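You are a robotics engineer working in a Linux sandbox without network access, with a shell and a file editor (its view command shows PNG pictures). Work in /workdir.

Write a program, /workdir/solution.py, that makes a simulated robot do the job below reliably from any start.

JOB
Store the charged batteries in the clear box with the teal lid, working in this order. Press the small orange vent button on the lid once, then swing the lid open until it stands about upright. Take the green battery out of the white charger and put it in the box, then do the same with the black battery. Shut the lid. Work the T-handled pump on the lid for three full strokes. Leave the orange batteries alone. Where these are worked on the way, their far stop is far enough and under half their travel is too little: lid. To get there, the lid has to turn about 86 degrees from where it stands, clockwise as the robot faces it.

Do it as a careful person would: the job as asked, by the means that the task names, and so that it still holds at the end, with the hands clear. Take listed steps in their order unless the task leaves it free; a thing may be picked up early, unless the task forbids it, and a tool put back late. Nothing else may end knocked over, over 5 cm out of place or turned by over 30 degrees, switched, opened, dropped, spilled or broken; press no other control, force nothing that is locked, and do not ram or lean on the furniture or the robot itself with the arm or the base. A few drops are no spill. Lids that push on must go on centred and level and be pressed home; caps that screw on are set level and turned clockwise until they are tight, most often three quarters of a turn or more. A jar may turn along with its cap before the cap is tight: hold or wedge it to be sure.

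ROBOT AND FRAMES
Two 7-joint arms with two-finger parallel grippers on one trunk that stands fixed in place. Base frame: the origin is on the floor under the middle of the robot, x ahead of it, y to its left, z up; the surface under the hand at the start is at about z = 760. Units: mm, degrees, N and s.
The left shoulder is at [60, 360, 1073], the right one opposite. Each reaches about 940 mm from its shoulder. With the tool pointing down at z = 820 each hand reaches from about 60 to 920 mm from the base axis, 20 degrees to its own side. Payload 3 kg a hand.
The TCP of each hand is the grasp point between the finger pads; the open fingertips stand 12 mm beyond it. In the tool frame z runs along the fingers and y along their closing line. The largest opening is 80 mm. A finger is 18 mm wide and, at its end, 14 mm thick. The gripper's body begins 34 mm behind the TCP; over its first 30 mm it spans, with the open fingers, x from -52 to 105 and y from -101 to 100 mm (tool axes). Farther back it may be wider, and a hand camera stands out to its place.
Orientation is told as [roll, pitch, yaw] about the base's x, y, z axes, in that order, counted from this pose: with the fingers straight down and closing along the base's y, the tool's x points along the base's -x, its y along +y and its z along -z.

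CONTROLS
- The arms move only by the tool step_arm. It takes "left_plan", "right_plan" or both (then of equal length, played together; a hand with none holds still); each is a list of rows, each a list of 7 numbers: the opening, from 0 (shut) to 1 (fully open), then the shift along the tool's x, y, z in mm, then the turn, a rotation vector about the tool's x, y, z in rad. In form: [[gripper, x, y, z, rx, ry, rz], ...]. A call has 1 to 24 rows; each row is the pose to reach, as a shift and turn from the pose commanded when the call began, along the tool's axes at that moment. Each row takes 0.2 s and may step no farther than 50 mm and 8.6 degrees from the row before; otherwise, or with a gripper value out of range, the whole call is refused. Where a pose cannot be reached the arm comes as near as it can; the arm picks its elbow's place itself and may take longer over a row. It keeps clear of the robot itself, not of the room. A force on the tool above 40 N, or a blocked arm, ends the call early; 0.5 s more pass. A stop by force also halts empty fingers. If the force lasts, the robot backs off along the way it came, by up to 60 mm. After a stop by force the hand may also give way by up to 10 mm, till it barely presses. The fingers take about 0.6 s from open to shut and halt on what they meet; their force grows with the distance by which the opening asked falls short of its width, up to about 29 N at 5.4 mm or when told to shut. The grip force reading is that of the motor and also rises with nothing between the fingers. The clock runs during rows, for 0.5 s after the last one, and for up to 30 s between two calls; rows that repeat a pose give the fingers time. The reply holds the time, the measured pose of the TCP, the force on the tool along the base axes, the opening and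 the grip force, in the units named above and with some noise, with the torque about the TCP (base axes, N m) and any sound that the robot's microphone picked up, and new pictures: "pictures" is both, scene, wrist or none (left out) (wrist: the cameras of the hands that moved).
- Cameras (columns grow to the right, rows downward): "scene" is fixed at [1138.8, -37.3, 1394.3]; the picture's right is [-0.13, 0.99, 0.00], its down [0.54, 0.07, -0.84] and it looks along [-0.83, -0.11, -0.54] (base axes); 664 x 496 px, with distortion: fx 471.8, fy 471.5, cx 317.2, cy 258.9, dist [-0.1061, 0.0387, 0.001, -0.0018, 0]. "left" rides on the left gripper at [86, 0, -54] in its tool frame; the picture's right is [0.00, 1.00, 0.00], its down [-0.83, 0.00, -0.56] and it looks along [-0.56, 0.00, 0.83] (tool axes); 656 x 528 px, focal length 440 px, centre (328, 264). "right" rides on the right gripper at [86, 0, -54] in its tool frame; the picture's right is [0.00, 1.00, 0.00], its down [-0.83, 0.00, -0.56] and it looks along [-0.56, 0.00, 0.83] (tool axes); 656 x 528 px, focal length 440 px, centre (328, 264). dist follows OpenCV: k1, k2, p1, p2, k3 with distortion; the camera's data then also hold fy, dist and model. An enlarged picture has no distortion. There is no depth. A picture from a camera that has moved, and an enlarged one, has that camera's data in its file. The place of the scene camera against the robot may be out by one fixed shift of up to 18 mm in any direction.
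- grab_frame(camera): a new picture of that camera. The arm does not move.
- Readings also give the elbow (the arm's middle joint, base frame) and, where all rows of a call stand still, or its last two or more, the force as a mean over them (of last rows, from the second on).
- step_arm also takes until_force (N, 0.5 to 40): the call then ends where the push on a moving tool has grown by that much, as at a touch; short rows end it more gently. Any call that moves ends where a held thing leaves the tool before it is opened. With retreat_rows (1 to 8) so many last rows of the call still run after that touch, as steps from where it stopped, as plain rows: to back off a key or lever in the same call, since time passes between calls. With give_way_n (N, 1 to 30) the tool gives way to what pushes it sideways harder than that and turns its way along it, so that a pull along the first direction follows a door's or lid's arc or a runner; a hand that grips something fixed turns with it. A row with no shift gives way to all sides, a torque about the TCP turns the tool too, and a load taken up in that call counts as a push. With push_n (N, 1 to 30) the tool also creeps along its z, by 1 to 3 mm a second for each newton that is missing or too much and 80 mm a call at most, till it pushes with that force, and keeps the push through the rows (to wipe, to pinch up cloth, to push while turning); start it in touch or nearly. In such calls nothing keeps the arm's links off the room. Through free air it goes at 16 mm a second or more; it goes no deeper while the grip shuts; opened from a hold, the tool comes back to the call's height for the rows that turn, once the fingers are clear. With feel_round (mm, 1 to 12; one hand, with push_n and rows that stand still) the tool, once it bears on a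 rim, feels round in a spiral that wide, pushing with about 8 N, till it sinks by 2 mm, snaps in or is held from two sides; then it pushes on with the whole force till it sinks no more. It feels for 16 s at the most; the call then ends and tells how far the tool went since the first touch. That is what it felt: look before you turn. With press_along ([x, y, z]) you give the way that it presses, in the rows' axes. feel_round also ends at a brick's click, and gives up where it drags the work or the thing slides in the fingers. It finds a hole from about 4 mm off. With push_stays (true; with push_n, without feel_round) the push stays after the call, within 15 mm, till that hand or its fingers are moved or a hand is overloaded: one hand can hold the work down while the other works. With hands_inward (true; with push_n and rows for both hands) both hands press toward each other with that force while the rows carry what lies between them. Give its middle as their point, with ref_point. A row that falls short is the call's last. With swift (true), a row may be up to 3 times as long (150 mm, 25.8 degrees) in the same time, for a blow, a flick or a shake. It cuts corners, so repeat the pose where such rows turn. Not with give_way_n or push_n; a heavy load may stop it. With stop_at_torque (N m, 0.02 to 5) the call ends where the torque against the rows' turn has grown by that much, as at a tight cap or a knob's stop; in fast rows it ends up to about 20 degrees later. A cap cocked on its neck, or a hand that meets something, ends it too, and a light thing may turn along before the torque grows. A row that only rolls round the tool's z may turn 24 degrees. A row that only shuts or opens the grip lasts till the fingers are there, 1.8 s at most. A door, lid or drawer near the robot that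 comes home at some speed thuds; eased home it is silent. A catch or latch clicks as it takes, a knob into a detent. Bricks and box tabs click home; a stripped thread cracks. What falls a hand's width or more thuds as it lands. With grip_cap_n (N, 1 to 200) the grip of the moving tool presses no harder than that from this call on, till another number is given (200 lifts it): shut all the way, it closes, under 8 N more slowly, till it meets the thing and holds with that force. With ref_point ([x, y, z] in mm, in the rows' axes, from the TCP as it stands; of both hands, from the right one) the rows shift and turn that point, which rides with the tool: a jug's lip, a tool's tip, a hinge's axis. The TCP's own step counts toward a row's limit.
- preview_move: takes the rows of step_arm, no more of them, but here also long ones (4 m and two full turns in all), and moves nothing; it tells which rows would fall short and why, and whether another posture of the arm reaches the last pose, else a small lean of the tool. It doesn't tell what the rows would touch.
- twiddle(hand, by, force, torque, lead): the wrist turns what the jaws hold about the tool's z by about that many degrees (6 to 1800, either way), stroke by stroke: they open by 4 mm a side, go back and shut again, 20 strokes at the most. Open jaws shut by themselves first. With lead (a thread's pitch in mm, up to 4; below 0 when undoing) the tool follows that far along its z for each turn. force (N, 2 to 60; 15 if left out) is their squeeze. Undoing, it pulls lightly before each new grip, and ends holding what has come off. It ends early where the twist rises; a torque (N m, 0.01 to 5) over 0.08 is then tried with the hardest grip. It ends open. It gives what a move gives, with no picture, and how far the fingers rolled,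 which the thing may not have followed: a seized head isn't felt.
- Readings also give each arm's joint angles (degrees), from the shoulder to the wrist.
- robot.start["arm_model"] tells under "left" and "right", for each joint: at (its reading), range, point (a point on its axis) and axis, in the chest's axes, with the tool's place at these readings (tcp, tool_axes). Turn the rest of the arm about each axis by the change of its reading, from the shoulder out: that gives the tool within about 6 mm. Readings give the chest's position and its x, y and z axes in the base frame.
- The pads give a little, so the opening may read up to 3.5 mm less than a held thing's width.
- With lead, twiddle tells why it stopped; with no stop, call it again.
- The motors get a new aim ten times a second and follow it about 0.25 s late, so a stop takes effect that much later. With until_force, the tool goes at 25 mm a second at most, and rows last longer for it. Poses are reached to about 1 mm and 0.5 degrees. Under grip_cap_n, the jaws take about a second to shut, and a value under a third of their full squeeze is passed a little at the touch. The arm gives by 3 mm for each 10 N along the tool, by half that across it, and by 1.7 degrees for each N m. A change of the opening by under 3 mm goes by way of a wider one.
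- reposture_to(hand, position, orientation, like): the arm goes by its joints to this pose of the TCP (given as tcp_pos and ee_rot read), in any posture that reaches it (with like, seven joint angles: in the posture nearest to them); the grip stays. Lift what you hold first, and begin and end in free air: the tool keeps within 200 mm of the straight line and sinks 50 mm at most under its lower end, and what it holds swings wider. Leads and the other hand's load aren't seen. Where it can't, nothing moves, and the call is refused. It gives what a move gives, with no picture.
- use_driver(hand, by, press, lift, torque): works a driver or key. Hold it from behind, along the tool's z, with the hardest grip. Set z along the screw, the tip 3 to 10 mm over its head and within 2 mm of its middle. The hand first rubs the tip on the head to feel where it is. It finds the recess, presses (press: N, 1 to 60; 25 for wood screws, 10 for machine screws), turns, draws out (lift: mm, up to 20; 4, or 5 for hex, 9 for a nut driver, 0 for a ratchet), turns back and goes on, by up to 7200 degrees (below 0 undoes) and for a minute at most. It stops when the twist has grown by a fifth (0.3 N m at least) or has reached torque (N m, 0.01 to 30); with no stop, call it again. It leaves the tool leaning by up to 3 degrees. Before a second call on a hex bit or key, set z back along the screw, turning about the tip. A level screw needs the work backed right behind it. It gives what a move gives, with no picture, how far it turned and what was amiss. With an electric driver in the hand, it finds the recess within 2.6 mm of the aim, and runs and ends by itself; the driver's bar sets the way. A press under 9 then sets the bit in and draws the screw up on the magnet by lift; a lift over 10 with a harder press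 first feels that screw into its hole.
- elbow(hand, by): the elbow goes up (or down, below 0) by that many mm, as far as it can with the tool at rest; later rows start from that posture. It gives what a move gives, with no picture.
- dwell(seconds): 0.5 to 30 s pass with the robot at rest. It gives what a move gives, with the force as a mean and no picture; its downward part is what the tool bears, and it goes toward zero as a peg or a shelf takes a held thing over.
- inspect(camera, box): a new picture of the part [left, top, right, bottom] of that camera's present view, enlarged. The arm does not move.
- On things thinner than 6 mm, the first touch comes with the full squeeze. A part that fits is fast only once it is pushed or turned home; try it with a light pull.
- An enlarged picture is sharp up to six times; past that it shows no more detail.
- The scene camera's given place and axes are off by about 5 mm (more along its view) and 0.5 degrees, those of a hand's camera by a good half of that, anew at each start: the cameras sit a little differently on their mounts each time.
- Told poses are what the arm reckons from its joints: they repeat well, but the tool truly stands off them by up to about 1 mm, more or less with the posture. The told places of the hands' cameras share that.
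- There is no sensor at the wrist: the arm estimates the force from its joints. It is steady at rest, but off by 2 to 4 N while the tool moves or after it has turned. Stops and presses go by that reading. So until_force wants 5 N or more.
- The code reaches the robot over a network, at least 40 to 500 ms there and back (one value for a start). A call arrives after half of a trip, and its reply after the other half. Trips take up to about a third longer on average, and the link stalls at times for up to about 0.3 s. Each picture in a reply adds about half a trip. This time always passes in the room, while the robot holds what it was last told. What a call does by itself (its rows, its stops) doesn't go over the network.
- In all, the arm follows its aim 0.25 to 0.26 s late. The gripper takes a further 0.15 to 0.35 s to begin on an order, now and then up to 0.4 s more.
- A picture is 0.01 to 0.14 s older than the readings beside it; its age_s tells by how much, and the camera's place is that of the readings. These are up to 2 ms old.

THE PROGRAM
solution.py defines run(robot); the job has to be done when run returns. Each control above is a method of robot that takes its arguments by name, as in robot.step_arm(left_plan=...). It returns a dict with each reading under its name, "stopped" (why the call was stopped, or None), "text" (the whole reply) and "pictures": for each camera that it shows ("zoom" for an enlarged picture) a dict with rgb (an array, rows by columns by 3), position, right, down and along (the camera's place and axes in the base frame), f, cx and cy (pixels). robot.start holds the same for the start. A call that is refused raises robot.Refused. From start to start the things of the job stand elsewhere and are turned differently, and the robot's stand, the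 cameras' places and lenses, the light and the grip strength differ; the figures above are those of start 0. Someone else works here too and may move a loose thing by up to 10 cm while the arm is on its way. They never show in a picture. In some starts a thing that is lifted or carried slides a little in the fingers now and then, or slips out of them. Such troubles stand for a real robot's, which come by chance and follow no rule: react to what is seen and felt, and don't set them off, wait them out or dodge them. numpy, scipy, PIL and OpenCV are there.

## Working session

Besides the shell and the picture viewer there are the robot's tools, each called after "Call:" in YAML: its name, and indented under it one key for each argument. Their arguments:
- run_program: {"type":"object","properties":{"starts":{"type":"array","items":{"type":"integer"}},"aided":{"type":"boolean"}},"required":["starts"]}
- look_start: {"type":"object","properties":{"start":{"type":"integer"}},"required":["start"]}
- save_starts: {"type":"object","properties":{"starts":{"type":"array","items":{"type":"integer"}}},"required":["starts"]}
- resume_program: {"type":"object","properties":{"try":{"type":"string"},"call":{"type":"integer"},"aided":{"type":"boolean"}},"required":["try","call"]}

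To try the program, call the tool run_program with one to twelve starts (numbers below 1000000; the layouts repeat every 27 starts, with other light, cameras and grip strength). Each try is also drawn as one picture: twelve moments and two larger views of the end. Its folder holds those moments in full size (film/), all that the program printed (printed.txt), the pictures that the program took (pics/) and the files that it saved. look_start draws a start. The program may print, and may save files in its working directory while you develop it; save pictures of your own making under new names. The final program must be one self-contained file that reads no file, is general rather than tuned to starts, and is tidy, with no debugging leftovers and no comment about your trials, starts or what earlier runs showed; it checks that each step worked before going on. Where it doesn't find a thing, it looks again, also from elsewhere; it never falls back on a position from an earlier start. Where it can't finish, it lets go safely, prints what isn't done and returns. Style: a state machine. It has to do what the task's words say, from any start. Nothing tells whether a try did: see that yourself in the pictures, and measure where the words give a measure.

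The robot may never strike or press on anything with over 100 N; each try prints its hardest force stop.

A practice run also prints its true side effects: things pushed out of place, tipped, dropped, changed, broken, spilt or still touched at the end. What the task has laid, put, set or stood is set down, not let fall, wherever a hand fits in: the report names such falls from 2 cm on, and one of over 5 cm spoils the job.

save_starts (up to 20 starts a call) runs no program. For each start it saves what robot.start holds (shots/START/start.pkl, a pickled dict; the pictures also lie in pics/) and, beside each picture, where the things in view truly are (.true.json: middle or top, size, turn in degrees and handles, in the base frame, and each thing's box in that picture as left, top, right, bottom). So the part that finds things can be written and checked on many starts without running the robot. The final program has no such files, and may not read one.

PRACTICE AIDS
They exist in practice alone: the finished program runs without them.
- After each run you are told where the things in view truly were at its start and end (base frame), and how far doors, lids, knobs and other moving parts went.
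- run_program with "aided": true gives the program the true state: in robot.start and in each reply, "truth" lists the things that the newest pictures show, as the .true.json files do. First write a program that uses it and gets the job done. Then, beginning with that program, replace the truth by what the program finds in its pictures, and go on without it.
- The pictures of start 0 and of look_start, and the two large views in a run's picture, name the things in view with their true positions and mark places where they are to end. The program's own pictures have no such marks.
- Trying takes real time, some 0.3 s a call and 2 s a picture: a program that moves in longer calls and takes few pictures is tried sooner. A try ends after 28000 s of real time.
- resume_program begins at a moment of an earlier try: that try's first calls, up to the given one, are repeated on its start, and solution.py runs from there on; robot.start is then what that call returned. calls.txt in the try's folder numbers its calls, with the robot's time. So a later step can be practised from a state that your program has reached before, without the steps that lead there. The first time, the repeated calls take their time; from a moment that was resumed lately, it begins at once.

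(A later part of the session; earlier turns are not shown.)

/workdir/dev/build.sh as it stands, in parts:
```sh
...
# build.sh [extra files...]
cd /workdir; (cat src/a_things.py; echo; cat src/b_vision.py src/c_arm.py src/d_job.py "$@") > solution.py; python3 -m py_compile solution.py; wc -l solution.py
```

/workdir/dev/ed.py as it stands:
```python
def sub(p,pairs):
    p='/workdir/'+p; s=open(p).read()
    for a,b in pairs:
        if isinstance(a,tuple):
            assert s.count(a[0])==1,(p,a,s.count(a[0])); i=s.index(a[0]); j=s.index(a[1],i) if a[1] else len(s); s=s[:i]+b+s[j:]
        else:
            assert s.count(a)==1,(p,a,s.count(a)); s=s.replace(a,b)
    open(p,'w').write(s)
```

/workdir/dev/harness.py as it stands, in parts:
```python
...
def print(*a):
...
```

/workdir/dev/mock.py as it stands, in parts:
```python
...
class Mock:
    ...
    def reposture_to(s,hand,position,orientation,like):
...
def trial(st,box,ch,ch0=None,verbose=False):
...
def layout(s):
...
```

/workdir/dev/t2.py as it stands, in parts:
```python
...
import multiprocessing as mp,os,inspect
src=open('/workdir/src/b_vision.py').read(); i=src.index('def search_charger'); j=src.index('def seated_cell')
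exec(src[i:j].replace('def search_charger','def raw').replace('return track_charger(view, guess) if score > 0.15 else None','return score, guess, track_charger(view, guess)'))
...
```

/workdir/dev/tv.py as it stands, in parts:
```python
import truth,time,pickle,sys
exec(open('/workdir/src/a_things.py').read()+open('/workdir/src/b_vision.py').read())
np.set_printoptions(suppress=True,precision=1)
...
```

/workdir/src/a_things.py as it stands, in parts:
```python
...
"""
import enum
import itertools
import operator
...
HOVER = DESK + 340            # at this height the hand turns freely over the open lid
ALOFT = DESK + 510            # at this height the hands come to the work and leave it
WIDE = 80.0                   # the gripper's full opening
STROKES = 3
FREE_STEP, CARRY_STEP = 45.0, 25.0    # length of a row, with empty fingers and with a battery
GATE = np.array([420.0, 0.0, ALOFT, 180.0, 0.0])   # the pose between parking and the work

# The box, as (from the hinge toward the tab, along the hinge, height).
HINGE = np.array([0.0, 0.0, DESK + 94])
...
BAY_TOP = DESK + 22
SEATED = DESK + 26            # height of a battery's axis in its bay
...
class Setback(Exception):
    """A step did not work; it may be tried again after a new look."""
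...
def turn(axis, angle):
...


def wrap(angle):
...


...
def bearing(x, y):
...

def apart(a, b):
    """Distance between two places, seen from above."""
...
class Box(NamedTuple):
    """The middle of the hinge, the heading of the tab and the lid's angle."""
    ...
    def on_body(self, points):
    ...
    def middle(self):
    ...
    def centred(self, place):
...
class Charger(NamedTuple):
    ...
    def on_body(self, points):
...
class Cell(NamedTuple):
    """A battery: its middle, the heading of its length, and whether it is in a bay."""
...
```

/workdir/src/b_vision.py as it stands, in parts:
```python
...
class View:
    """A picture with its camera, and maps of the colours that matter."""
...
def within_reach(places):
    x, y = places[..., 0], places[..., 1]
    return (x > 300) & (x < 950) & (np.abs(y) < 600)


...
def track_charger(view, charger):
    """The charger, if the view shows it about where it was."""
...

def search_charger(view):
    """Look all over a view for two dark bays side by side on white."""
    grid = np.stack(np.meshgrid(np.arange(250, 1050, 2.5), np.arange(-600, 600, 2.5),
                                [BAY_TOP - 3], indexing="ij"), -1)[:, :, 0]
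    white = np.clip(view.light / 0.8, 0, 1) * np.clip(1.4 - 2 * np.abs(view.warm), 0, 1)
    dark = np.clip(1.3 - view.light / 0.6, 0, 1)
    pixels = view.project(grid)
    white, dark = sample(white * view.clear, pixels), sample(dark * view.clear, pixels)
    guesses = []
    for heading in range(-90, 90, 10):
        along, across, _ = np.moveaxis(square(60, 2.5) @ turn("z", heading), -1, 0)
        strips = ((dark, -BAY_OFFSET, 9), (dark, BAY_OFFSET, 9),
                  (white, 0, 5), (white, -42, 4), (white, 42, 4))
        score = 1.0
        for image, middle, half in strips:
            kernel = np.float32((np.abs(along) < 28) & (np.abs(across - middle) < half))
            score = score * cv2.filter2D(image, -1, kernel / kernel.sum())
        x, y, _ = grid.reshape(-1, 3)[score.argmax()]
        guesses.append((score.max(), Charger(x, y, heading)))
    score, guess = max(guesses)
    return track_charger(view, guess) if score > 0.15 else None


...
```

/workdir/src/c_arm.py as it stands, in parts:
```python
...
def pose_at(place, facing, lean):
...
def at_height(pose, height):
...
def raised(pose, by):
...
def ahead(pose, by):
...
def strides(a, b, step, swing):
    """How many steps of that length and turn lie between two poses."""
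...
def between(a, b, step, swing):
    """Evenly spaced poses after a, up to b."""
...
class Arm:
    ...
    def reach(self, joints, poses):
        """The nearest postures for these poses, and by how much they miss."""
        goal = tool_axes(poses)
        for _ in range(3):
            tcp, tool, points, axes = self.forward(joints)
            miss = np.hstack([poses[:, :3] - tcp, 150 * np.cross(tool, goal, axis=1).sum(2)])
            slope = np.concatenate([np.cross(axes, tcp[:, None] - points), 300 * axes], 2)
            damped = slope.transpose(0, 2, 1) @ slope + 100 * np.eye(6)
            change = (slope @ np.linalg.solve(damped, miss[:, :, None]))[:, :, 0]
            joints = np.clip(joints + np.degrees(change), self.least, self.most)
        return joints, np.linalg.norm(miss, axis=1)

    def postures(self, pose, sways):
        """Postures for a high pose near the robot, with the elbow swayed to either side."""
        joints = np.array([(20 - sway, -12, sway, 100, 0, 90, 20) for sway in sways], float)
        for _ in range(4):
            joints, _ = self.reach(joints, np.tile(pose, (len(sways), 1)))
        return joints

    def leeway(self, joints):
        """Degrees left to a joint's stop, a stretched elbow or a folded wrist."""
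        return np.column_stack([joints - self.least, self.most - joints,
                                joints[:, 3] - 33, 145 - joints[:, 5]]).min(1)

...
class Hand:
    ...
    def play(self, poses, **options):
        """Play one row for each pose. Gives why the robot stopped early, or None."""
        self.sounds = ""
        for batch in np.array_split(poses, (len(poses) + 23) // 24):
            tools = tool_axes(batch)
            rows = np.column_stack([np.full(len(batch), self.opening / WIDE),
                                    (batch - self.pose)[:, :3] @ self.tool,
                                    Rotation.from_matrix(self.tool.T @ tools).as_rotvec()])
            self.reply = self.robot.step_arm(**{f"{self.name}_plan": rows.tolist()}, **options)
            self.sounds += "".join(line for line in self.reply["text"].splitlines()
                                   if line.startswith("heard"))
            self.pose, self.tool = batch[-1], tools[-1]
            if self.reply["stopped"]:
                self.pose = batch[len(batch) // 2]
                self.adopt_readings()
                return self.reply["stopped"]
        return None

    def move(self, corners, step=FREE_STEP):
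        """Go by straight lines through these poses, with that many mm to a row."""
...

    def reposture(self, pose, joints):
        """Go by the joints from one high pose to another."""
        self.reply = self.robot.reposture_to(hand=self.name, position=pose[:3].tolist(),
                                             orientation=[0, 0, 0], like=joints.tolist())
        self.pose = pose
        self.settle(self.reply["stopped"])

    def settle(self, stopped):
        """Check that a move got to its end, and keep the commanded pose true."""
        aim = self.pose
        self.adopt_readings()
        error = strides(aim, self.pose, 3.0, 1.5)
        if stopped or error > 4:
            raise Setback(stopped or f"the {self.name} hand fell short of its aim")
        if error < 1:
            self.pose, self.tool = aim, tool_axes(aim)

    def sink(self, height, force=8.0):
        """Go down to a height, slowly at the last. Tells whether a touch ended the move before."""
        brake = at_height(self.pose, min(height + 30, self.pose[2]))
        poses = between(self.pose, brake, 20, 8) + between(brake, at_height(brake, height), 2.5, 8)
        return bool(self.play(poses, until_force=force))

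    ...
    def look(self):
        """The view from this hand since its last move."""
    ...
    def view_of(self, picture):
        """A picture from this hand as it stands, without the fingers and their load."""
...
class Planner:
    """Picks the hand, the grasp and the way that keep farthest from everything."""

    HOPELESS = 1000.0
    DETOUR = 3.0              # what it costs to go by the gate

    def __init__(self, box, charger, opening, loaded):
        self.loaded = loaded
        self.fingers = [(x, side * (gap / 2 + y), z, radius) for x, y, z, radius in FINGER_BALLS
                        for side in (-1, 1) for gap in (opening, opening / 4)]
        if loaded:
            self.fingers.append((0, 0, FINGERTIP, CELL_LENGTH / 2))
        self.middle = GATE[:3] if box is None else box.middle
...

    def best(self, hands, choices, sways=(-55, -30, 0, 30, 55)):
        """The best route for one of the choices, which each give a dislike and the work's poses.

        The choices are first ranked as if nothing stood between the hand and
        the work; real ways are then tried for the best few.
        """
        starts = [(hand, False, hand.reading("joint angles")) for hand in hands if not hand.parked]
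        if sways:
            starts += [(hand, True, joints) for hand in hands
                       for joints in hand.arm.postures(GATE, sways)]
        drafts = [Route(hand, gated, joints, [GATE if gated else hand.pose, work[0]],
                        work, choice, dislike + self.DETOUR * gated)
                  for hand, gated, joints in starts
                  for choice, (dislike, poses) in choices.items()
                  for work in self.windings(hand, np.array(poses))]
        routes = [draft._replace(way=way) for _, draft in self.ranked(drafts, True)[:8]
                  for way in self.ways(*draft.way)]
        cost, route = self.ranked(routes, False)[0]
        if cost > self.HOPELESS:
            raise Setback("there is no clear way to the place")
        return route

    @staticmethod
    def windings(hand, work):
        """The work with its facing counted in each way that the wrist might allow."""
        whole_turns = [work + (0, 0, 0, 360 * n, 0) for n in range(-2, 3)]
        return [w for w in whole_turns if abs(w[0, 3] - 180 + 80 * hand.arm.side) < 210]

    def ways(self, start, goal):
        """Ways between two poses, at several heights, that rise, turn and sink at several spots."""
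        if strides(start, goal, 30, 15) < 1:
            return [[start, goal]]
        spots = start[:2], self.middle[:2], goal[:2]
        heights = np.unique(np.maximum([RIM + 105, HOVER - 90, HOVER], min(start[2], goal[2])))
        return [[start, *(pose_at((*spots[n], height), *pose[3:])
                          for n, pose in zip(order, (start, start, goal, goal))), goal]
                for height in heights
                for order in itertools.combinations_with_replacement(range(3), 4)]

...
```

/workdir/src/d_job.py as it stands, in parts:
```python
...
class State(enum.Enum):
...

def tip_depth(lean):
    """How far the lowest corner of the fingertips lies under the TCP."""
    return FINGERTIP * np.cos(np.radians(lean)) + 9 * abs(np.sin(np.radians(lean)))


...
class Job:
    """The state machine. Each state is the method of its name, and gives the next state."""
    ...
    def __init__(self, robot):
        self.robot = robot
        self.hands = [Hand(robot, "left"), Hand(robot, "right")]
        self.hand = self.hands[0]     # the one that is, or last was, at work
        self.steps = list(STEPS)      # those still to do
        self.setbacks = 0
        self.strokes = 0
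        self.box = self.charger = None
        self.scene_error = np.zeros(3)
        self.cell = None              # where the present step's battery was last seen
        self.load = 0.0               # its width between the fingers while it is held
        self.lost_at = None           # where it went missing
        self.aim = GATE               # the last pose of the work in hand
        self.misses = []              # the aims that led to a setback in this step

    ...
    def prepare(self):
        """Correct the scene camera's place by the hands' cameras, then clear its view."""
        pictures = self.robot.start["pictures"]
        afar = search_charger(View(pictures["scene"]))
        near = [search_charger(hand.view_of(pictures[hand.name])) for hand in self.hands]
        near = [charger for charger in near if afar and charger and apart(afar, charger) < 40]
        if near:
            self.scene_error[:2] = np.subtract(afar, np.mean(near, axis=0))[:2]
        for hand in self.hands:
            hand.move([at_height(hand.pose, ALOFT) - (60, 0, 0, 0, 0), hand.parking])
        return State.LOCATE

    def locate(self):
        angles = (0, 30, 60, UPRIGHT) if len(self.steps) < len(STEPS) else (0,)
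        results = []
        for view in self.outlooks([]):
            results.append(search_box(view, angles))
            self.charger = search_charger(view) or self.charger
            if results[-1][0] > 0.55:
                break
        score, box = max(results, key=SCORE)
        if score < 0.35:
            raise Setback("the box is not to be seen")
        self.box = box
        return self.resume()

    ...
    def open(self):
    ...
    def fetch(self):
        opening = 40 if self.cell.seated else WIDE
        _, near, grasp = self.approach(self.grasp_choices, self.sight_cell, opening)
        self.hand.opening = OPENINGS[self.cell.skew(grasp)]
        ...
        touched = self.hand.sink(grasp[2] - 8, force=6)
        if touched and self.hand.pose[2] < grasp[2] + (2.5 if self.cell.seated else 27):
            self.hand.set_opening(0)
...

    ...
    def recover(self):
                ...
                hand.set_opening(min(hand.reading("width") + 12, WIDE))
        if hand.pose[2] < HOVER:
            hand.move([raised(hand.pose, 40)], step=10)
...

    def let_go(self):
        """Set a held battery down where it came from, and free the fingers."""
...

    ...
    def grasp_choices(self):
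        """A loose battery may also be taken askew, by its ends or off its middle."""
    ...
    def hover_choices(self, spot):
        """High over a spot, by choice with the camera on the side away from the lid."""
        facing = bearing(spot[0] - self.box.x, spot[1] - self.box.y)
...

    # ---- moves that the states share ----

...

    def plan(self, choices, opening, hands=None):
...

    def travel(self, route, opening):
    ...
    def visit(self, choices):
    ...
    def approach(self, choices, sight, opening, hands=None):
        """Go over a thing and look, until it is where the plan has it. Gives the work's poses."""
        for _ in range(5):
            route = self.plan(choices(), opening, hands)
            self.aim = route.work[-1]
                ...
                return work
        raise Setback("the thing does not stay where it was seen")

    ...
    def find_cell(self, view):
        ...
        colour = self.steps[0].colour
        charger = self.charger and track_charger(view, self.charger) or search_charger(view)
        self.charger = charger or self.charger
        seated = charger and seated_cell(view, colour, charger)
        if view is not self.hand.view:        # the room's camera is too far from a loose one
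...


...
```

View /tmp/m.jpg

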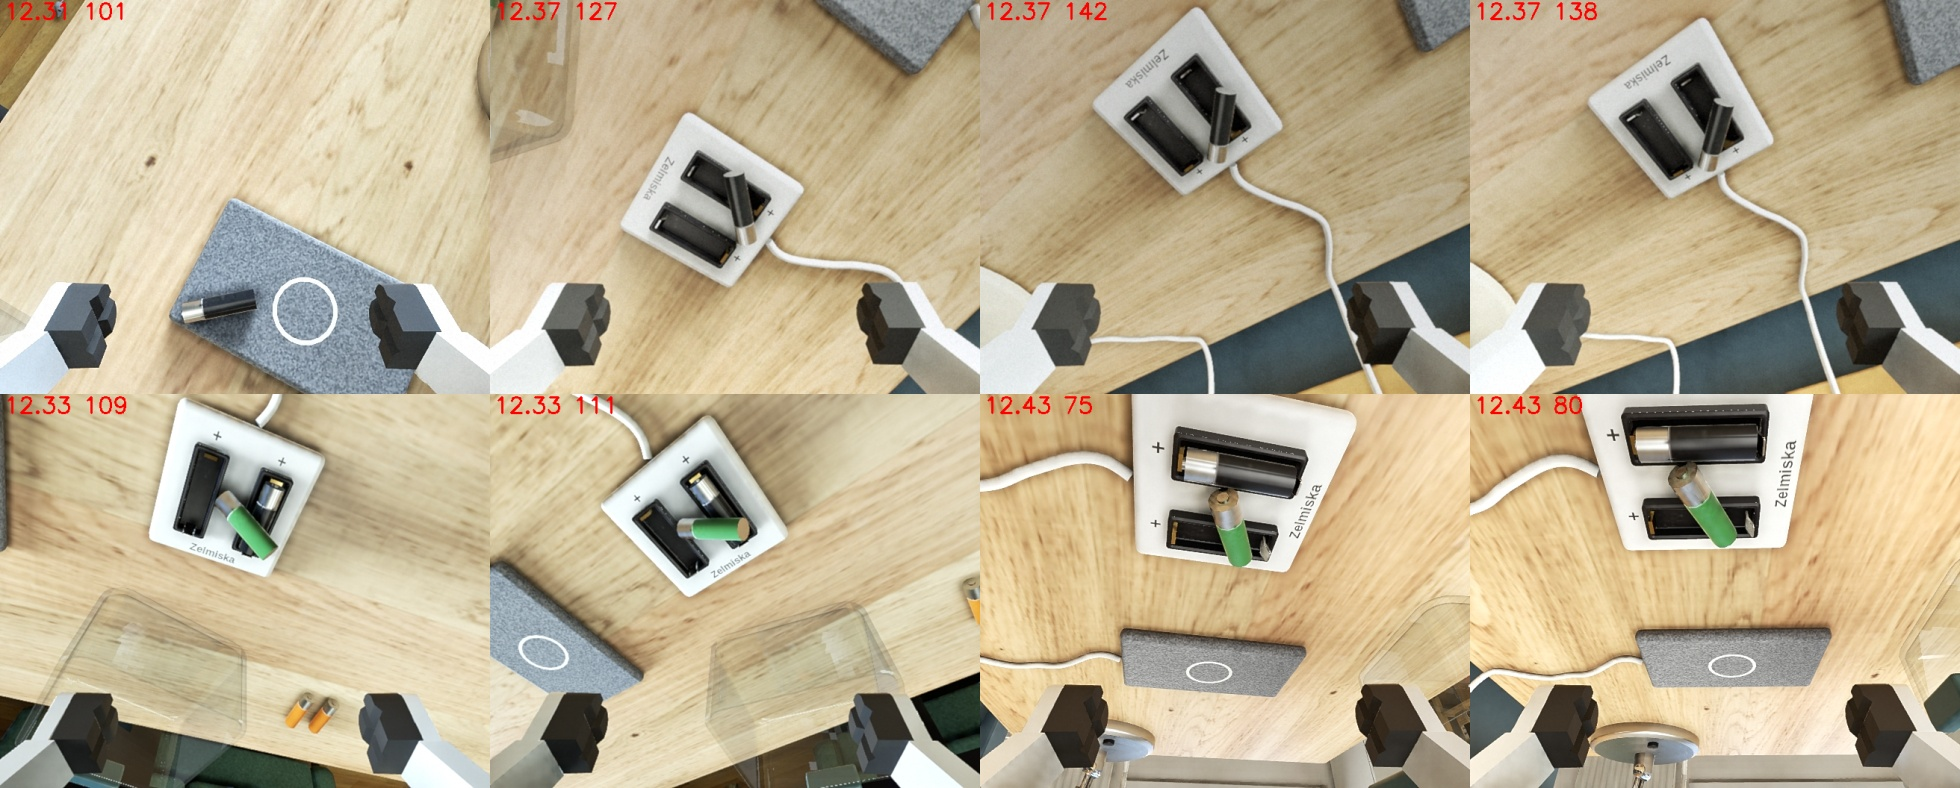

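```bash
cd /workdir && python3 - <<'E'
import sys; sys.path.insert(0,'dev')
from ed import sub
sub('src/b_vision.py',[
(('def search_charger(view):','    white = np.clip(view.light'),'''def search_charger(view, known=None):
    """Look for two dark bays side by side on white. Far from a known place they must be plainer."""
    grid = np.stack(np.meshgrid(np.arange(240, 1010, 2.5), np.arange(-560, 560, 2.5),
                                [BAY_TOP - 3], indexing="ij"), -1)[:, :, 0]
    belief = np.float32(within_reach(grid))
    if known is not None:
        belief[np.linalg.norm(grid[..., :2] - known[:2], axis=-1) > 160] *= 0.6
'''),
('''        score = 1.0
        for image''','''        score = belief
        for image'''),
('if score > 0.15 else None','if score > 0.23 else None'),
('(np.abs(y) < 600)','(np.abs(y) < 500)'),
])
sub('src/a_things.py',[
('''# The box, as''','''SWAYS = (-55, -30, 0, 30, 55)         # the elbow's turns to the side that are tried at the gate

# The box, as'''),
('''the work

SWAYS''','''the work
SWAYS''')])
sub('src/c_arm.py',[
('''        for _ in range(3):
            tcp, tool, points''','''        for _ in range(4):
            tcp, tool, points'''),
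('''            joints = np.clip(joints + np.degrees(change), self.least, self.most)
''','''            change /= np.maximum(np.abs(change).max(1, keepdims=True) / 0.35, 1)
            joints = np.clip(joints + np.degrees(change), self.least, self.most)
'''),
('joints[:, 3] - 33','joints[:, 3] - 38'),
(('    def reposture(self, pose, joints):','    def settle('),'''    def reposture(self, pose, joints):
        """Go by the joints from one high pose to another, if need be by way of a third posture."""
        detours = [[(GATE, posture)] for posture in self.arm.postures(GATE, SWAYS)]
        for detour in [[], *detours]:
            with contextlib.suppress(self.robot.Refused):
                for stop, posture in [*detour, (pose, joints)]:
                    self.reply = self.robot.reposture_to(
                        hand=self.name, position=stop[:3].tolist(), orientation=[0, 0, 0],
                        like=posture.tolist())
                    self.pose = stop
                    self.settle(self.reply["stopped"])
                return
        raise Setback(f"the {self.name} arm cannot change its posture")

'''),
('min(height + 30, self.pose[2])','min(height + 45, self.pose[2])'),
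('sways=(-55, -30, 0, 30, 55)','sways=SWAYS'),
])
sub('src/a_things.py',[('import enum\n','import contextlib\nimport enum\n')])
sub('src/d_job.py',[
('self.scene_error = np.zeros(3)','self.scene_error = scene_error(robot.start["pictures"], self.hands)'),
(('        """Correct the scene camera','        return State.LOCATE\n\n    def locate'),'''        """Move both hands aside, to clear the view of the desk."""
        for hand in self.hands:
            if not hand.parked:
                hand.move([at_height(hand.pose, ALOFT) - (60, 0, 0, 0, 0), hand.parking])
'''),
('''def tip_depth(lean):''','''def scene_error(pictures, hands):
    """How far the scene camera sees the charger from where the hands' cameras see it."""
    afar = search_charger(View(pictures["scene"]))
    near = [search_charger(hand.view_of(pictures[hand.name])) for hand in hands]
    near = [charger for charger in near if afar and charger and apart(afar, charger) < 40]
    return np.subtract(afar, np.mean(near, axis=0)) * (1, 1, 0) if near else np.zeros(3)


def tip_depth(lean):'''),
('self.charger = search_charger(view) or self.charger','self.charger = search_charger(view, self.charger) or self.charger'),
('''        charger = self.charger and track_charger(view, self.charger) or search_charger(view)
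''','''        charger = self.charger and track_charger(view, self.charger)
        charger = charger or search_charger(view, self.charger)
'''),
('else 27)','else 34)'),
(('        if hand.pose[2] < HOVER:','    def let_go'),'''        if self.box is None:
            return State.PREPARE
        if hand.pose[2] < HOVER - 50:
            hand.move([raised(hand.pose, 40)], step=10)
        if hand.pose[2] < ALOFT - 10:
            self.visit(self.hover_choices(self.box.middle))
        return State.LOCATE if self.steps else State.FINISH

'''),
(('        """High over a spot, by choice','    # ---- moves that'),'''        """High over a spot or short of it, by choice with the camera away from the lid."""
        facing = bearing(spot[0] - self.box.x, spot[1] - self.box.y)
        choices = {}
        for aside, shift, short in itertools.product(range(-180, 180, 30), (0, 90), (0, 0.25, 0.5)):
            place = (1 - short) * spot[:2] + short * GATE[:2]
            pose = ahead(pose_at((*place, HOVER), facing + aside, 12), shift)
            dislike = (aside / 60) ** 2 + shift / 90 + (apart(place, spot) / 40) ** 2
            choices[aside, shift, short] = dislike, [pose]
        return choices

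'''),
(('''        for _ in range(5):
            route = self.plan(choices()''','        raise Setback("the thing does not stay'),'''        options = choices()
        for _ in range(5):
            route = self.plan(options, opening, hands)
            self.aim = route.work[-1]
            self.travel(route, opening)
            sight(self.hand.look())
            options = choices()
            if route.choice not in options:
                continue
            dislike, work = options[route.choice]
            work = np.array(work)
            work[:, 3] += 360 * round((self.hand.pose[3] - work[0, 3]) / 360)
            if strides(self.hand.pose, work[0], 8, 5) < 1:
                self.hand.move(work[:1])
                return work
            options[route.choice] = dislike - 15, work      # keep to it unless it is much worse
'''),
])
E
timeout 575 bash dev/all.sh | sed 's/\^[0-9]*//g'
```

```text
0 104 t226+11 ve:G61l104/-18 op:l104/0 fe:G15l0/4 st:l104/0 fe:G-33r360/-20 st:r129/0 sh:G-33l104/0 pu:l194/0
      lamp66(pr) fan85(fe) wall150(fe) lee8(st[24, 44, -9, 46, 12, 108, -161]) lid9(fe p0 F[0. 0.]) rim32(fe) 
1 77 t211+10 ve:G61l107/-18 op:l77/0 fe:G-33r180/-4 st:r102/-10 fe:r360/0 st:r412/-20 sh:G-33l77/0 pu:l167/0
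      lamp42(pr) fan92(fe) wall189(st) lee9(st[35, 15, -3, 105, 0, 58, -200]) lid12(fe p1 F[-175.   50.]) rim34(fe) 
2 71 t208+10 ve:G61l101/-18 op:l71/0 fe:G-33r180/4 st:r406/-20 fe:r360/-4 st:r406/-20 sh:G-33l71/0 pu:l161/0
      lamp32(st) fan95(st) wall185(fe) lee23(st) lid16(ve p3 [-38.  -8. -68.]) rim44(sh) 
3 -75 t188+10 ve:G15r285/-18 op:r285/-10 fe:r180/-20 st:r285/-10 fe:r180/-16 st:r285/-10 sh:r285/-0 pu:r375/0
      lamp11(pr) fan92(fe) wall210(fe) lee35(fe) lid15(ve p3 [-38.  -8. -68.]) rim45(fe) 
4 -91 t186+8 ve:G15r269/-18 op:r269/0 fe:r360/-8 st:r269/-20 fe:r360/-4 st:r269/0 sh:r269/0 pu:r359/0
      lamp62(pr) fan95(st) wall182(st) lee19(op) lid10(st p1 F[ 0. 82.]) rim44(sh) 
5 17 t198+8 ve:G-33l17/-18 op:l17/-10 fe:G-33r360/0 st:r377/-20 fe:r360/0 st:r377/-20 sh:r377/0 pu:r287/0
      lamp28(pr) fan94(st) wall189(st) lee27(fe) lid15(ve p3 [-38.   8. -68.]) rim44(sh) 
6 -15 t181+8 ve:G61r345/-18 op:r345/-10 fe:r360/8 st:r345/-20 fe:r360/4 st:r345/-20 sh:r345/-0 pu:r435/0
      lamp73(pr) fan93(st) wall193(fe) lee11(fe) lid12(st p1 F[ 0. 82.]) rim42(fe) 
7 -98 t185+10 ve:G42r262/-18 op:r262/-20 fe:r180/-12 st:r262/-10 fe:r180/-8 st:r262/-10 sh:r262/-0 pu:r352/0
      lamp68(pr) fan93(st) wall253(st) lee16(fe) lid15(ve p3 [-38.  -8. -68.]) rim45(fe) 
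8 10 t186+9 ve:G-13l10/-18 op:l10/-20 fe:l0/0 st:l10/-20 fe:l0/4 st:l10/-20 sh:l10/10 pu:l100/0
      lamp37(ve) fan99(fe) wall189(st) lee22(fe) lid15(ve p3 [-38.   8. -68.]) rim44(sh) 
9 -27 t186+10 ve:G61r333/-18 op:r333/0 fe:r360/-4 st:r333/-20 fe:r360/0 st:r333/-20 sh:r333/-0 pu:r243/0
      lamp58(pr) fan98(st) wall185(fe) lee18(fe) lid15(ve p3 [-38.  -8. -68.]) rim44(op) 
10 20 t200+10 ve:G-33l20/-18 op:l20/-10 fe:G15r360/0 st:r380/-20 fe:r360/0 st:r380/-20 sh:r380/-0 pu:r290/0
      lamp125(pr) fan94(st) wall189(st) lee15(op) lid15(ve p3 [-38.   8. -68.]) rim46(op) 
11 75 t216+9 ve:G-13l105/-18 op:l75/0 fe:l180/-16 st:G-33l75/-10 fe:l180/-20 st:G-33l75/-10 sh:l75/10 pu:l-15/0
      lamp32(sh) fan94(fe) wall263(fe) lee10(st[154, 40, -113, 133, 31, 52, 23]) lid16(ve p3 [-38.  -8. -68.]) rim44(sh) 
12 21 t185+9 ve:G-13l21/-18 op:l21/-10 fe:l0/0 st:l21/-20 fe:l0/-4 st:l21/-20 sh:l21/-0 pu:l111/0
      lamp94(pr) fan95(fe) wall185(fe) lee14(st) lid15(ve p3 [-38.   8. -68.]) rim46(op) 
13 -65 t189+9 ve:G42r295/-18 op:r295/-20 fe:r180/-8 st:r295/-10 fe:r180/-8 st:r295/-10 sh:r295/-0 pu:r385/0
      lamp104(op) fan93(st) wall253(st) lee26(fe) lid15(ve p3 [-38.  -8. -68.]) rim49(sh) 
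14 -17 t200+9 ve:G42r343/-18 op:r343/-10 fe:G-33r180/4 st:r343/-20 fe:r180/-4 st:r343/-20 sh:r343/10 pu:r253/0
      lamp42(pr) fan93(fe) wall233(st) lee36(op) lid15(ve p3 [-38.  -8. -68.]) rim27(fe) 
15 -89 t185+9 ve:G15r271/-18 op:r271/-20 fe:r180/-16 st:r271/-10 fe:r180/-12 st:r271/-10 sh:r271/-0 pu:r361/0
      lamp145(op) fan92(fe) wall258(st) lee11(fe) lid15(ve p3 [-38.  -8. -68.]) rim40(fe) 
16 -175 t203+10 ve:G-33l185/-18 op:l185/-20 fe:G42r360/24 st:r185/-10 fe:r180/-16 st:r185/-10 sh:r185/-0 pu:r275/0
      lamp127(op) fan92(st) wall220(st) lee16(st) lid10(fe p3 [   0.   60. -122.]) rim49(sh) 
17 -79 t185+10 ve:G61l281/-18 op:l281/-10 fe:l180/-4 st:l281/-10 fe:l180/4 st:l281/-10 sh:l281/0 pu:l191/0
      lamp83(op) fan95(fe) wall233(st) lee8(sh[-76, -22, 103, 126, 28, 51, 110]) lid15(ve p3 [-38.   8. -68.]) rim44(sh) 
18 82 t219+9 ve:G61l112/-18 op:l82/0 fe:G-13r180/8 st:G61r107/-10 fe:r180/4 st:r107/-10 sh:G-33l82/0 pu:l172/0
      lamp52(pr) fan96(st) wall216(st) lee15(fe) lid14(fe p1 F[-175.   50.]) rim44(sh) 
19 83 t225+8 ve:G15l113/-18 op:l83/0 fe:G-13l180/0 st:l83/0 fe:G-33r180/8 st:G61r108/-10 sh:G-13l83/0 pu:l-7/0
      lamp34(pr) fan94(fe) wall194(st) lee15(fe) lid10(fe p1 F[-130.   80.]) rim44(sh) 
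```

```bash
cd /workdir && cat > dev/rnd.py <<'E'
import sys; A=sys.argv[1:]; sys.argv=sys.argv[:1]
exec(open('/workdir/dev/mock.py').read().split("if __name__")[0])
import multiprocessing as mp
Ls=[layout(s) for s in range(20)]
def work(k):
    rng=np.random.default_rng(k); st,B0,C=Ls[k%20]; _,B1,C1=Ls[rng.integers(20)]
    B=Box(0,0,wrap(100+k*37%170) if k%3 else rng.uniform(-180,180),0).centred(B1.middle[:2]-C1[:2]+np.array(C[:2]))
    r=trial(st,B,C); import re
    m={a:int(b) for a,b in re.findall(r'(lamp|fan|wall|lee|lid|rim)(-?\d+)',r)}
    bad=r.rstrip().endswith(']') or m['lamp']<10 or m['fan']<20 or m['lee']<4 or m['lid']<7 or m['rim']<8
    return f"{k} h{B.heading:.0f} {B.middle[:2]} {np.array(C[:2])} "+r.split('\n')[1].strip()[:260] if bad else None
if __name__=='__main__':
    if A[0]=='0': print([(round(B.heading),(B.middle[:2]-C[:2]).round().astype(int).tolist()) for _,B,C in Ls])
    for r in mp.Pool(2).imap(work,range(int(A[0]),int(A[1]))):
        if r: print(r,flush=True)
E
export OMP_NUM_THREADS=1 OPENBLAS_NUM_THREADS=1; time timeout 575 python3 dev/rnd.py 0 80
```

```text
[(104, [-170, 15]), (77, [-221, 44]), (71, [-216, 197]), (-75, [-232, 130]), (-91, [-237, 30]), (17, [-214, 94]), (-15, [-189, 20]), (-98, [-224, 129]), (10, [-228, 190]), (-27, [-208, 16]), (20, [-197, 30]), (75, [-237, 230]), (21, [-217, 63]), (-65, [-222, 138]), (-17, [-212, 25]), (-89, [-237, 107]), (-175, [-249, 126]), (-79, [-234, 167]), (82, [-227, 105]), (83, [-242, 136])]
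1 h137 [582. -64.] [790. -80.] lamp42(pr) fan169(op) wall367(op) lee26(op) lid15(ve p3 [-38.  -8. -68.]) rim49(op) ['FETCH: there is no clear way to the place', 'FETCH: there is no clear way to the place', 'FETCH: there is no clear way to the place', 'FETCH: there is no clear way to the pla
5 h115 [518.   8.] [ 740. -130.] lamp28(pr) fan94(fe) wall182(fe) lee-4(st[21, 52, -15, 33, 15, 110, 13]) lid14(fe p0 F[-50.  92.]) rim44(sh)
7 h-171 [613. -25.] [ 840. -130.] lamp68(pr) fan255(pr) wall388(op) lee30(op) lid15(ve p3 [-38.  -8. -68.]) rim49(op) ['FETCH: there is no clear way to the place', 'FETCH: there is no clear way to the place', 'FETCH: there is no clear way to the place', 'FETCH: there is no clear way to the pla
8 h-134 [478. -55.] [690. -80.] lamp42(pr) fan101(st) wall150(fe) lee4(fe[29, 54, -15, 42, 20, 106, 19]) lid15(ve p3 [-38.  -8. -68.]) rim41(fe) ['STOW: there is no clear way to the place']
10 h130 [553. -23.] [ 790. -130.] lamp125(pr) fan94(fe) wall185(fe) lee-3(re[5, 60, 26, 35, -19, 95, 27]) lid1(fe p0 F[ 0. 82.]) rim44(sh) ['STOW: there is no clear way to the place']
11 h167 [524. 117.] [740. -80.] lamp75(sh) fan96(st) wall199(fe) lee1(re[32, 57, -24, 39, 24, 97, 17]) lid15(ve p3 [-38.  -8. -68.]) rim49(sh) ['STOW: there is no clear way to the place']
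12 h161 [523.  83.] [740.  20.] lamp94(pr) fan200(op) wall342(re) lee17(op) lid15(ve p3 [-38.   8. -68.]) rim49(op) ['FETCH: there is no clear way to the place', 'FETCH: there is no clear way to the place', 'FETCH: there is no clear way to the place', 'FETCH: there is no clear way to the pla
15 h114 [613.  25.] [840. -80.] lamp131(op) fan224(pr) wall384(op) lee20(fi) lid15(ve p3 [-38.  -8. -68.]) rim44(op) ['FETCH: there is no clear way to the place', 'FETCH: there is no clear way to the place', 'FETCH: there is no clear way to the place', 'FETCH: there is no clear way to the pl
16 h-178 [593.  -0.] [790. -30.] lamp148(pr) fan172(op) wall322(op) lee18(op) lid15(ve p3 [-38.   8. -68.]) rim49(op) ['FETCH: there is no clear way to the place', 'FETCH: there is no clear way to the place', 'FETCH: there is no clear way to the place', 'FETCH: there is no clear way to the pl
17 h-141 [528.  45.] [740.  20.] lamp127(pr) fan168(ve) wall371(op) lee29(op) lid15(ve p3 [-38.  -8. -68.]) rim49(op) ['FETCH: there is no clear way to the place', 'FETCH: there is no clear way to the place', 'FETCH: there is no clear way to the place', 'FETCH: there is no clear way to the pl
19 h123 [503. 200.] [740. -30.] lamp34(pr) fan94(st) wall198(re) lee4(re[-135, -61, 130, 41, 47, 94, 42]) lid15(ve p3 [-38.  -8. -68.]) rim44(op) ['STOW: there is no clear way to the place']
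25 h175 [ 543. -100.] [ 740. -130.] lamp28(pr) fan166(op) wall314(re) lee24(op) lid15(ve p3 [-38.  -8. -68.]) rim49(op) ['FETCH: there is no clear way to the place', 'FETCH: there is no clear way to the place', 'FETCH: there is no clear way to the place', 'FETCH: there is no clear way to the pla
28 h116 [468.  58.] [690. -80.] lamp42(pr) fan100(st) wall166(fe) lee15(re) lid15(ve p3 [-38.  -8. -68.]) rim44(sh) ['STOW: there is no clear way to the place']
29 h153 [513. -25.] [ 740. -130.] lamp58(pr) fan98(st) wall169(fe) lee-11(re[15, 60, 10, 26, -2, 108, -158]) lid12(fe p1 F[-90.  88.]) rim49(sh) ['STOW: there is no clear way to the place', 'RECOVER: there is no clear way to the place', 'RECOVER: there is no clear way to the place', 'RECOVER: multiprocessing.pool.RemoteTraceback: 
"""
Traceback (most recent call last):
  File "/workdir/dev/rnd.py", line 8, in work
    r=trial(st,B,C); import re
  File "<string>", line 72, in trial
  File "<string>", line 1029, in run
  File "<string>", line 63, in f
  File "<string>", line 1191, in recover
  File "<string>", line 755, in move
  File "<string>", line 739, in play
  File "<string>", line 24, in step_arm
AssertionError
"""

The above exception was the direct cause of the following exception:

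Traceback (most recent call last):
  File "/workdir/dev/rnd.py", line 14, in <module>
    for r in mp.Pool(2).imap(work,range(int(A[0]),int(A[1]))):
             ~~~~~~~~~~~~~~~^^^^^^^^^^^^^^^^^^^^^^^^^^^^^^^^^
AssertionError

real	3m29.850s
user	6m53.704s
sys	0m0.170s
```

```bash
cd /workdir && cat > dev/cls.py <<'E'
import sys; A=sys.argv[1:]; sys.argv=sys.argv[:1]
exec(open('/workdir/dev/mock.py').read().split("if __name__")[0])
import multiprocessing as mp
Ls=[layout(s) for s in range(20)]
def make(k):
    rng=np.random.default_rng(k); st,B0,C=Ls[k%20]; _,B1,C1=Ls[rng.integers(20)]
    h=180+rng.uniform(-28,28) if k%3==0 else rng.uniform(85,118) if k%3==1 else rng.uniform(-118,-85)
    return st,Box(0,0,wrap(h),0).centred(B1.middle[:2]-C1[:2]+np.array(C[:2])),C
def work(k):
    st,B,C=make(k); B=B._replace(angle=89); m=Mock(st,B,C); m.ch0=C; job=m.job=Job(m); job.box=B; job.charger=C; job.steps=job.steps[2:]; job.prepare()
    out=[]; o=Planner.ranked; rec=[]
    def ranked(s,r,d): x=o(s,r,d); rec.append(x[0]); return x
    Planner.ranked=ranked
    for y in(22,-22):
        job.cell=Cell(C.on_body((0,y,SEATED)),0,True); rec.clear()
        try: job.plan(job.grasp_choices(),40)
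        except Setback: pass
        r=rec[0][1]; out.append((round(rec[0][0]),round(min(x[0] for x in rec[1:])),f'{r.hand.name[0]}{r.work[0][3]:.0f}/{r.work[0][4]:.0f}'))
    Planner.ranked=o
    return f"{k} h{B.heading:.0f} {B.middle[:2]-C[:2]} {np.array(C[:2])} {out}" if max(out[0][1],out[1][1])>100 else None
if __name__=='__main__':
    search_charger=lambda *a:None
    for r in mp.Pool(2).imap(work,range(int(A[0]),int(A[1]))):
        if r: print(r,flush=True)
E
export OMP_NUM_THREADS=1 OPENBLAS_NUM_THREADS=1; time timeout 575 python3 dev/cls.py 0 90
```

```text
1 h116 [-208.   16.] [790. -80.] [(20, 40, 'l0/16'), (1001, 1030, 'r180/28')]
7 h115 [-227.  105.] [ 840. -130.] [(1014, 1013, 'l180/16'), (1015, 1004, 'l180/16')]
16 h99 [-197.   30.] [790. -30.] [(5, 7, 'l0/16'), (1026, 1011, 'r360/4')]
21 h-174 [-189.   20.] [790. -80.] [(1004, 1073, 'r180/12'), (1001, 1023, 'r180/28')]
27 h170 [-170.   15.] [ 840. -130.] [(1014, 1016, 'l180/16'), (1015, 1143, 'l180/16')]
36 h174 [-224.  129.] [790. -30.] [(1005, 1005, 'l180/4'), (6, 7, 'r180/-12')]
46 h88 [-197.   30.] [790. -30.] [(4, 5, 'l0/12'), (1072, 751, 'r360/-24')]
49 h105 [-170.   15.] [ 740. -130.] [(6, 8, 'r360/-16'), (10, 1046, 'r360/-20')]
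54 h-179 [-189.   20.] [640. -30.] [(31, 290, 'r360/-28'), (24, 36, 'r360/-28')]
55 h114 [-242.  136.] [840. -80.] [(1005, 1011, 'l0/16'), (39, 1034, 'r180/-8')]
57 h178 [-221.   44.] [740.  20.] [(23, 1000, 'l0/-12'), (22, 26, 'l180/8')]
58 h114 [-197.   30.] [740. -80.] [(7, 10, 'l0/8'), (7, 273, 'r360/-16')]
67 h89 [-237.  107.] [ 840. -130.] [(1014, 1005, 'l180/16'), (1015, 1003, 'l180/16')]
69 h-178 [-221.   44.] [ 740. -130.] [(206, 363, 'r360/-16'), (8, 15, 'r180/20')]
70 h109 [-217.   63.] [ 790. -130.] [(43, 314, 'r180/8'), (18, 32, 'r180/8')]
73 h95 [-249.  126.] [790. -80.] [(1001, 1014, 'r180/-16'), (9, 11, 'r360/8')]
75 h161 [-222.  138.] [840. -80.] [(1005, 1006, 'l0/16'), (13, 13, 'r180/-20')]
78 h-157 [-212.   25.] [740. -80.] [(1004, 1038, 'l0/-12'), (19, 34, 'r180/20')]
81 h164 [-221.   44.] [790. -80.] [(1004, 1007, 'r180/12'), (1001, 1001, 'r180/28')]
87 h-164 [-217.   63.] [ 840. -130.] [(1014, 1119, 'l180/16'), (29, 25, 'r360/16')]
real	1m33.272s
user	2m52.052s
sys	0m0.262s
```

```bash
cd /workdir && python3 - <<'E'
import sys; sys.path.insert(0,'dev')
from ed import sub
sub('src/c_arm.py',[
(('        routes = [draft._replace(way=way) for _, draft','    @staticmethod\n    def windings'),'''        hopes, drafts = zip(*self.ranked(drafts, True)[:8])
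        for sidesteps in ((), range(0, 360, 45)):
            routes = [draft._replace(way=way) for draft in drafts
                      for way in self.ways(*draft.way, sidesteps)]
            cost, route = self.ranked(routes, False)[0]
            if cost < hopes[0] + self.AWKWARD or hopes[0] > self.HOPELESS:
                break
        if cost > self.HOPELESS:
            raise Setback("there is no clear way to the place")
        return route

'''),
(('    def ways(self, start, goal):','    def ranked('),'''    def ways(self, start, goal, sidesteps):
        """Ways between two poses that rise, turn and sink at the ends or at a spot between.

        That spot is over the box, or beside a low end in one of the given directions.
        """
        if strides(start, goal, 30, 15) < 1:
            return [[start, goal]]
        stops = [self.middle] + [end[:3] + 90 * turn("z", heading)[:, 0] for heading in sidesteps
                                 for end in (start, goal) if end[2] < HOVER - 50]
        tracks = dict.fromkeys(
            tuple((x, y) for x, y, *_ in spots) for stop in stops
            for spots in itertools.combinations_with_replacement((start, stop, goal), 4))
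        heights = np.unique(np.maximum([RIM + 105, HOVER - 90, HOVER], min(start[2], goal[2])))
        return [[start, *(pose_at((*spot, height), *pose[3:])
                          for spot, pose in zip(track, (start, start, goal, goal))), goal]
                for height in heights for track in tracks]

'''),
('''    HOPELESS = 1000.0
''','''    HOPELESS = 1000.0         # a route that costs more is not taken
    AWKWARD = 50.0            # if the way alone costs more, ways with a sidestep are tried too
'''),
('''            rows = np.column_stack([np.full(len(batch), self.opening / WIDE),
                                    (batch - self.pose)[:, :3] @ self.tool,
                                    Rotation.from_matrix(self.tool.T @ tools).as_rotvec()])
''','''            turns = Rotation.from_matrix(self.tool.T @ tools)
            haste = turns.magnitude() / np.radians(8.5) / np.arange(1, len(batch) + 1)
            rows = np.column_stack([np.full(len(batch), self.opening / WIDE),
                                    (batch - self.pose)[:, :3] @ self.tool,
                                    turns.as_rotvec() / np.maximum(haste, 1)[:, None]])
''')])
E
export OMP_NUM_THREADS=1 OPENBLAS_NUM_THREADS=1; time timeout 280 python3 dev/cls.py 45 75; sed -i 's/    B=Box(0,0,wrap(100+k.*/    h=180+rng.uniform(-28,28) if k%3==0 else rng.uniform(85,118) if k%3==1 else rng.uniform(-118,-85)\n    B=Box(0,0,wrap(h),0).centred(B1.middle[:2]-C1[:2]+np.array(C[:2]))/; s/\[:260\]/[:170]/; s/bad=r.rstrip/bad=k not in(1,7,16,21,27,36,46,55,67,73,75,78,81,87) and r.rstrip/; s/^def work(k):/def work(k):\n    if k in(1,7,16,21,27,36,46,55,67,73,75,78,81,87) or k%3==2: return/' dev/rnd.py; (timeout 1500 python3 dev/rnd.py 1 90 > /tmp/rnd.txt 2>&1 &)
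```

```text
46 h88 [-197.   30.] [790. -30.] [(4, 5, 'l0/12'), (1072, 751, 'r360/-24')]
55 h114 [-242.  136.] [840. -80.] [(1005, 1011, 'l0/16'), (39, 38, 'r180/-8')]
67 h89 [-237.  107.] [ 840. -130.] [(1014, 1005, 'l180/16'), (1015, 1003, 'l180/16')]
73 h95 [-249.  126.] [790. -80.] [(1001, 1014, 'r180/-16'), (9, 11, 'r360/8')]
real	0m30.702s
user	0m58.360s
sys	0m0.726s
```

```bash
sleep 500; cat /tmp/rnd.txt; pgrep -f rnd.py | wc -l
```

```text
12 h-155 [523.  83.] [740.  20.] lamp94(pr) fan87(fe) wall203(st) lee12(st) lid4(fe p0 F[ 0. 82.]) rim30(fe)
15 h-162 [613.  25.] [840. -80.] lamp130(op) fan92(st) wall263(fe) lee-1(st[5, 59, 49, 37, -51, 76, 33]) lid5(fe p0 [   0.    0. -245.]) rim25(fe)
25 h85 [ 543. -100.] [ 740. -130.] lamp28(pr) fan92(st) wall194(st) lee0(sh[130, -7, -103, 126, -2, 47, 119]) lid-16(sh p3 [  0.  27. -56.]) rim24(fe) ['SHUT: the right hand fell short of its aim', 'RECOVE
31 h87 [543. -50.] [740. -80.] lamp110(pr) fan93(st) wall193(st) lee0(sh[128, -6, -99, 125, 1, 49, 119]) lid3(sh p3 [  0.  55. -56.]) rim24(fe) ['SHUT: the right hand fell short of its aim', 'RECOVER: 
49 h105 [ 570. -115.] [ 740. -130.] lamp58(pr) fan96(fe) wall150(fe) lee3(fe[-145, -58, 141, 41, 35, 102, 9]) lid9(fe p0 F[0. 0.]) rim15(fe)
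54 h-179 [451. -10.] [640. -30.] lamp42(pr) fan51(st) wall103(fe) lee3(fe[33, 65, -18, 40, 27, 101, -158]) lid1(fe p3 [-38.  -8. -68.]) rim49(sh) ['STOW: there is no clear way to the place', 'RECOVER: th
57 h178 [519.  64.] [740.  20.] lamp115(pu) fan96(fe) wall179(fe) lee5(fe[41, 57, -32, 43, 28, 88, 19]) lid2(fe p0 F[ 0. 40.]) rim43(fe)
63 h-152 [482.  36.] [690.  20.] lamp11(pr) fan100(fe) wall166(fe) lee0(fe[29, 56, -5, 37, 11, 99, -153]) lid9(fe p0 F[ 0. 40.]) rim43(fe)
66 h-169 [563.  75.] [790. -30.] lamp73(pr) fan92(st) wall208(fe) lee9(st[1, 60, 65, 46, -62, 82, -136]) lid3(fe p3 [  0.  70. -96.]) rim49(sh)
69 h-178 [519. -86.] [ 740. -130.] lamp58(pr) fan94(st) wall166(fe) lee2(fe[13, 55, 3, 40, 2, 103, 16]) lid2(fe p1 F[-130.   80.]) rim49(sh)
70 h109 [573. -67.] [ 790. -130.] lamp125(pr) fan92(st) wall182(fe) lee1(fe[23, 74, -13, 38, 15, 75, -165]) lid3(fe p0 F[ 0. 40.]) rim39(fe)
76 h118 [553. 200.] [790. -30.] lamp46(sh) fan99(fe) wall198(fe) lee3(st[68, 52, -39, 41, 20, 91, 80]) lid15(ve p3 [-38.   8. -68.]) rim44(sh)
85 h101 [ 528. -105.] [ 740. -130.] lamp28(pr) fan98(st) wall182(fe) lee0(sh[-39, 12, 71, 125, -14, 51, 119]) lid15(ve p3 [-38.  -8. -68.]) rim35(fe)
0
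```

```bash
cd /workdir && cat > dev/t5.py <<'E'
exec(open('/workdir/dev/cls.py').read().split("def work")[0])
st,B,C=make(int(A[0])); o=Planner.ranked
def ranked(s,r,d):
    x=o(s,r,d)
    if len(x[0][1].work)>10 and x[0][1].work[0][2]>1050:
        seen=set()
        for c,r in x:
            k=(r.hand.name,r.gated,round(r.joints[2]),round(r.work[0][3]))
            if k not in seen and len(seen)<5: seen.add(k); print(d,round(c),k,r.choice,file=sys.stderr)
        if not d:
            r=x[0][1]; q=r.joints[None]; W=[*r.way,*r.work[1:]]
            for a,b in zip(W,W[1:]):
                for p in between(a,b,30,12): q,m=r.hand.arm.reach(q,p[None])
                print(b,q[0],m,file=sys.stderr)
            if len(A)>1: sys.exit()
    return x
Planner.ranked=ranked
trial(st,B,C)
E
python3 dev/t5.py 25 x 2>&1 | head -50
```

```text
True 6 ('right', False, -75, 85) (0, 10)
True 8 ('left', True, -13, 85) (0, 0)
True 8 ('left', True, -33, 85) (0, 0)
True 8 ('left', True, 15, 85) (0, 0)
True 8 ('right', True, 61, 85) (0, 0)
False 6 ('right', False, -75, 85) (0, 10)
False 8 ('right', True, 61, 85) (0, 0)
False 8 ('left', True, -13, 85) (0, 0)
False 8 ('left', True, -33, 85) (0, 0)
False 8 ('left', True, 15, 85) (0, 0)
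Traceback (most recent call last):
  File "/workdir/dev/t5.py", line 18, in <module>
    trial(st,B,C)
    ~~~~~^^^^^^^^
  File "<string>", line 72, in trial
  File "<string>", line 1042, in run
  File "<string>", line 63, in f
  File "<string>", line 1168, in shut
  File "<string>", line 1357, in swing_lid
  File "<string>", line 1339, in approach
  File "<string>", line 1305, in plan
  File "<string>", line 884, in best
  File "/workdir/dev/t5.py", line 14, in ranked
    print(b,q[0],m,file=sys.stderr)
                 ^
UnboundLocalError: cannot access local variable 'm' where it is not associated with a value
```

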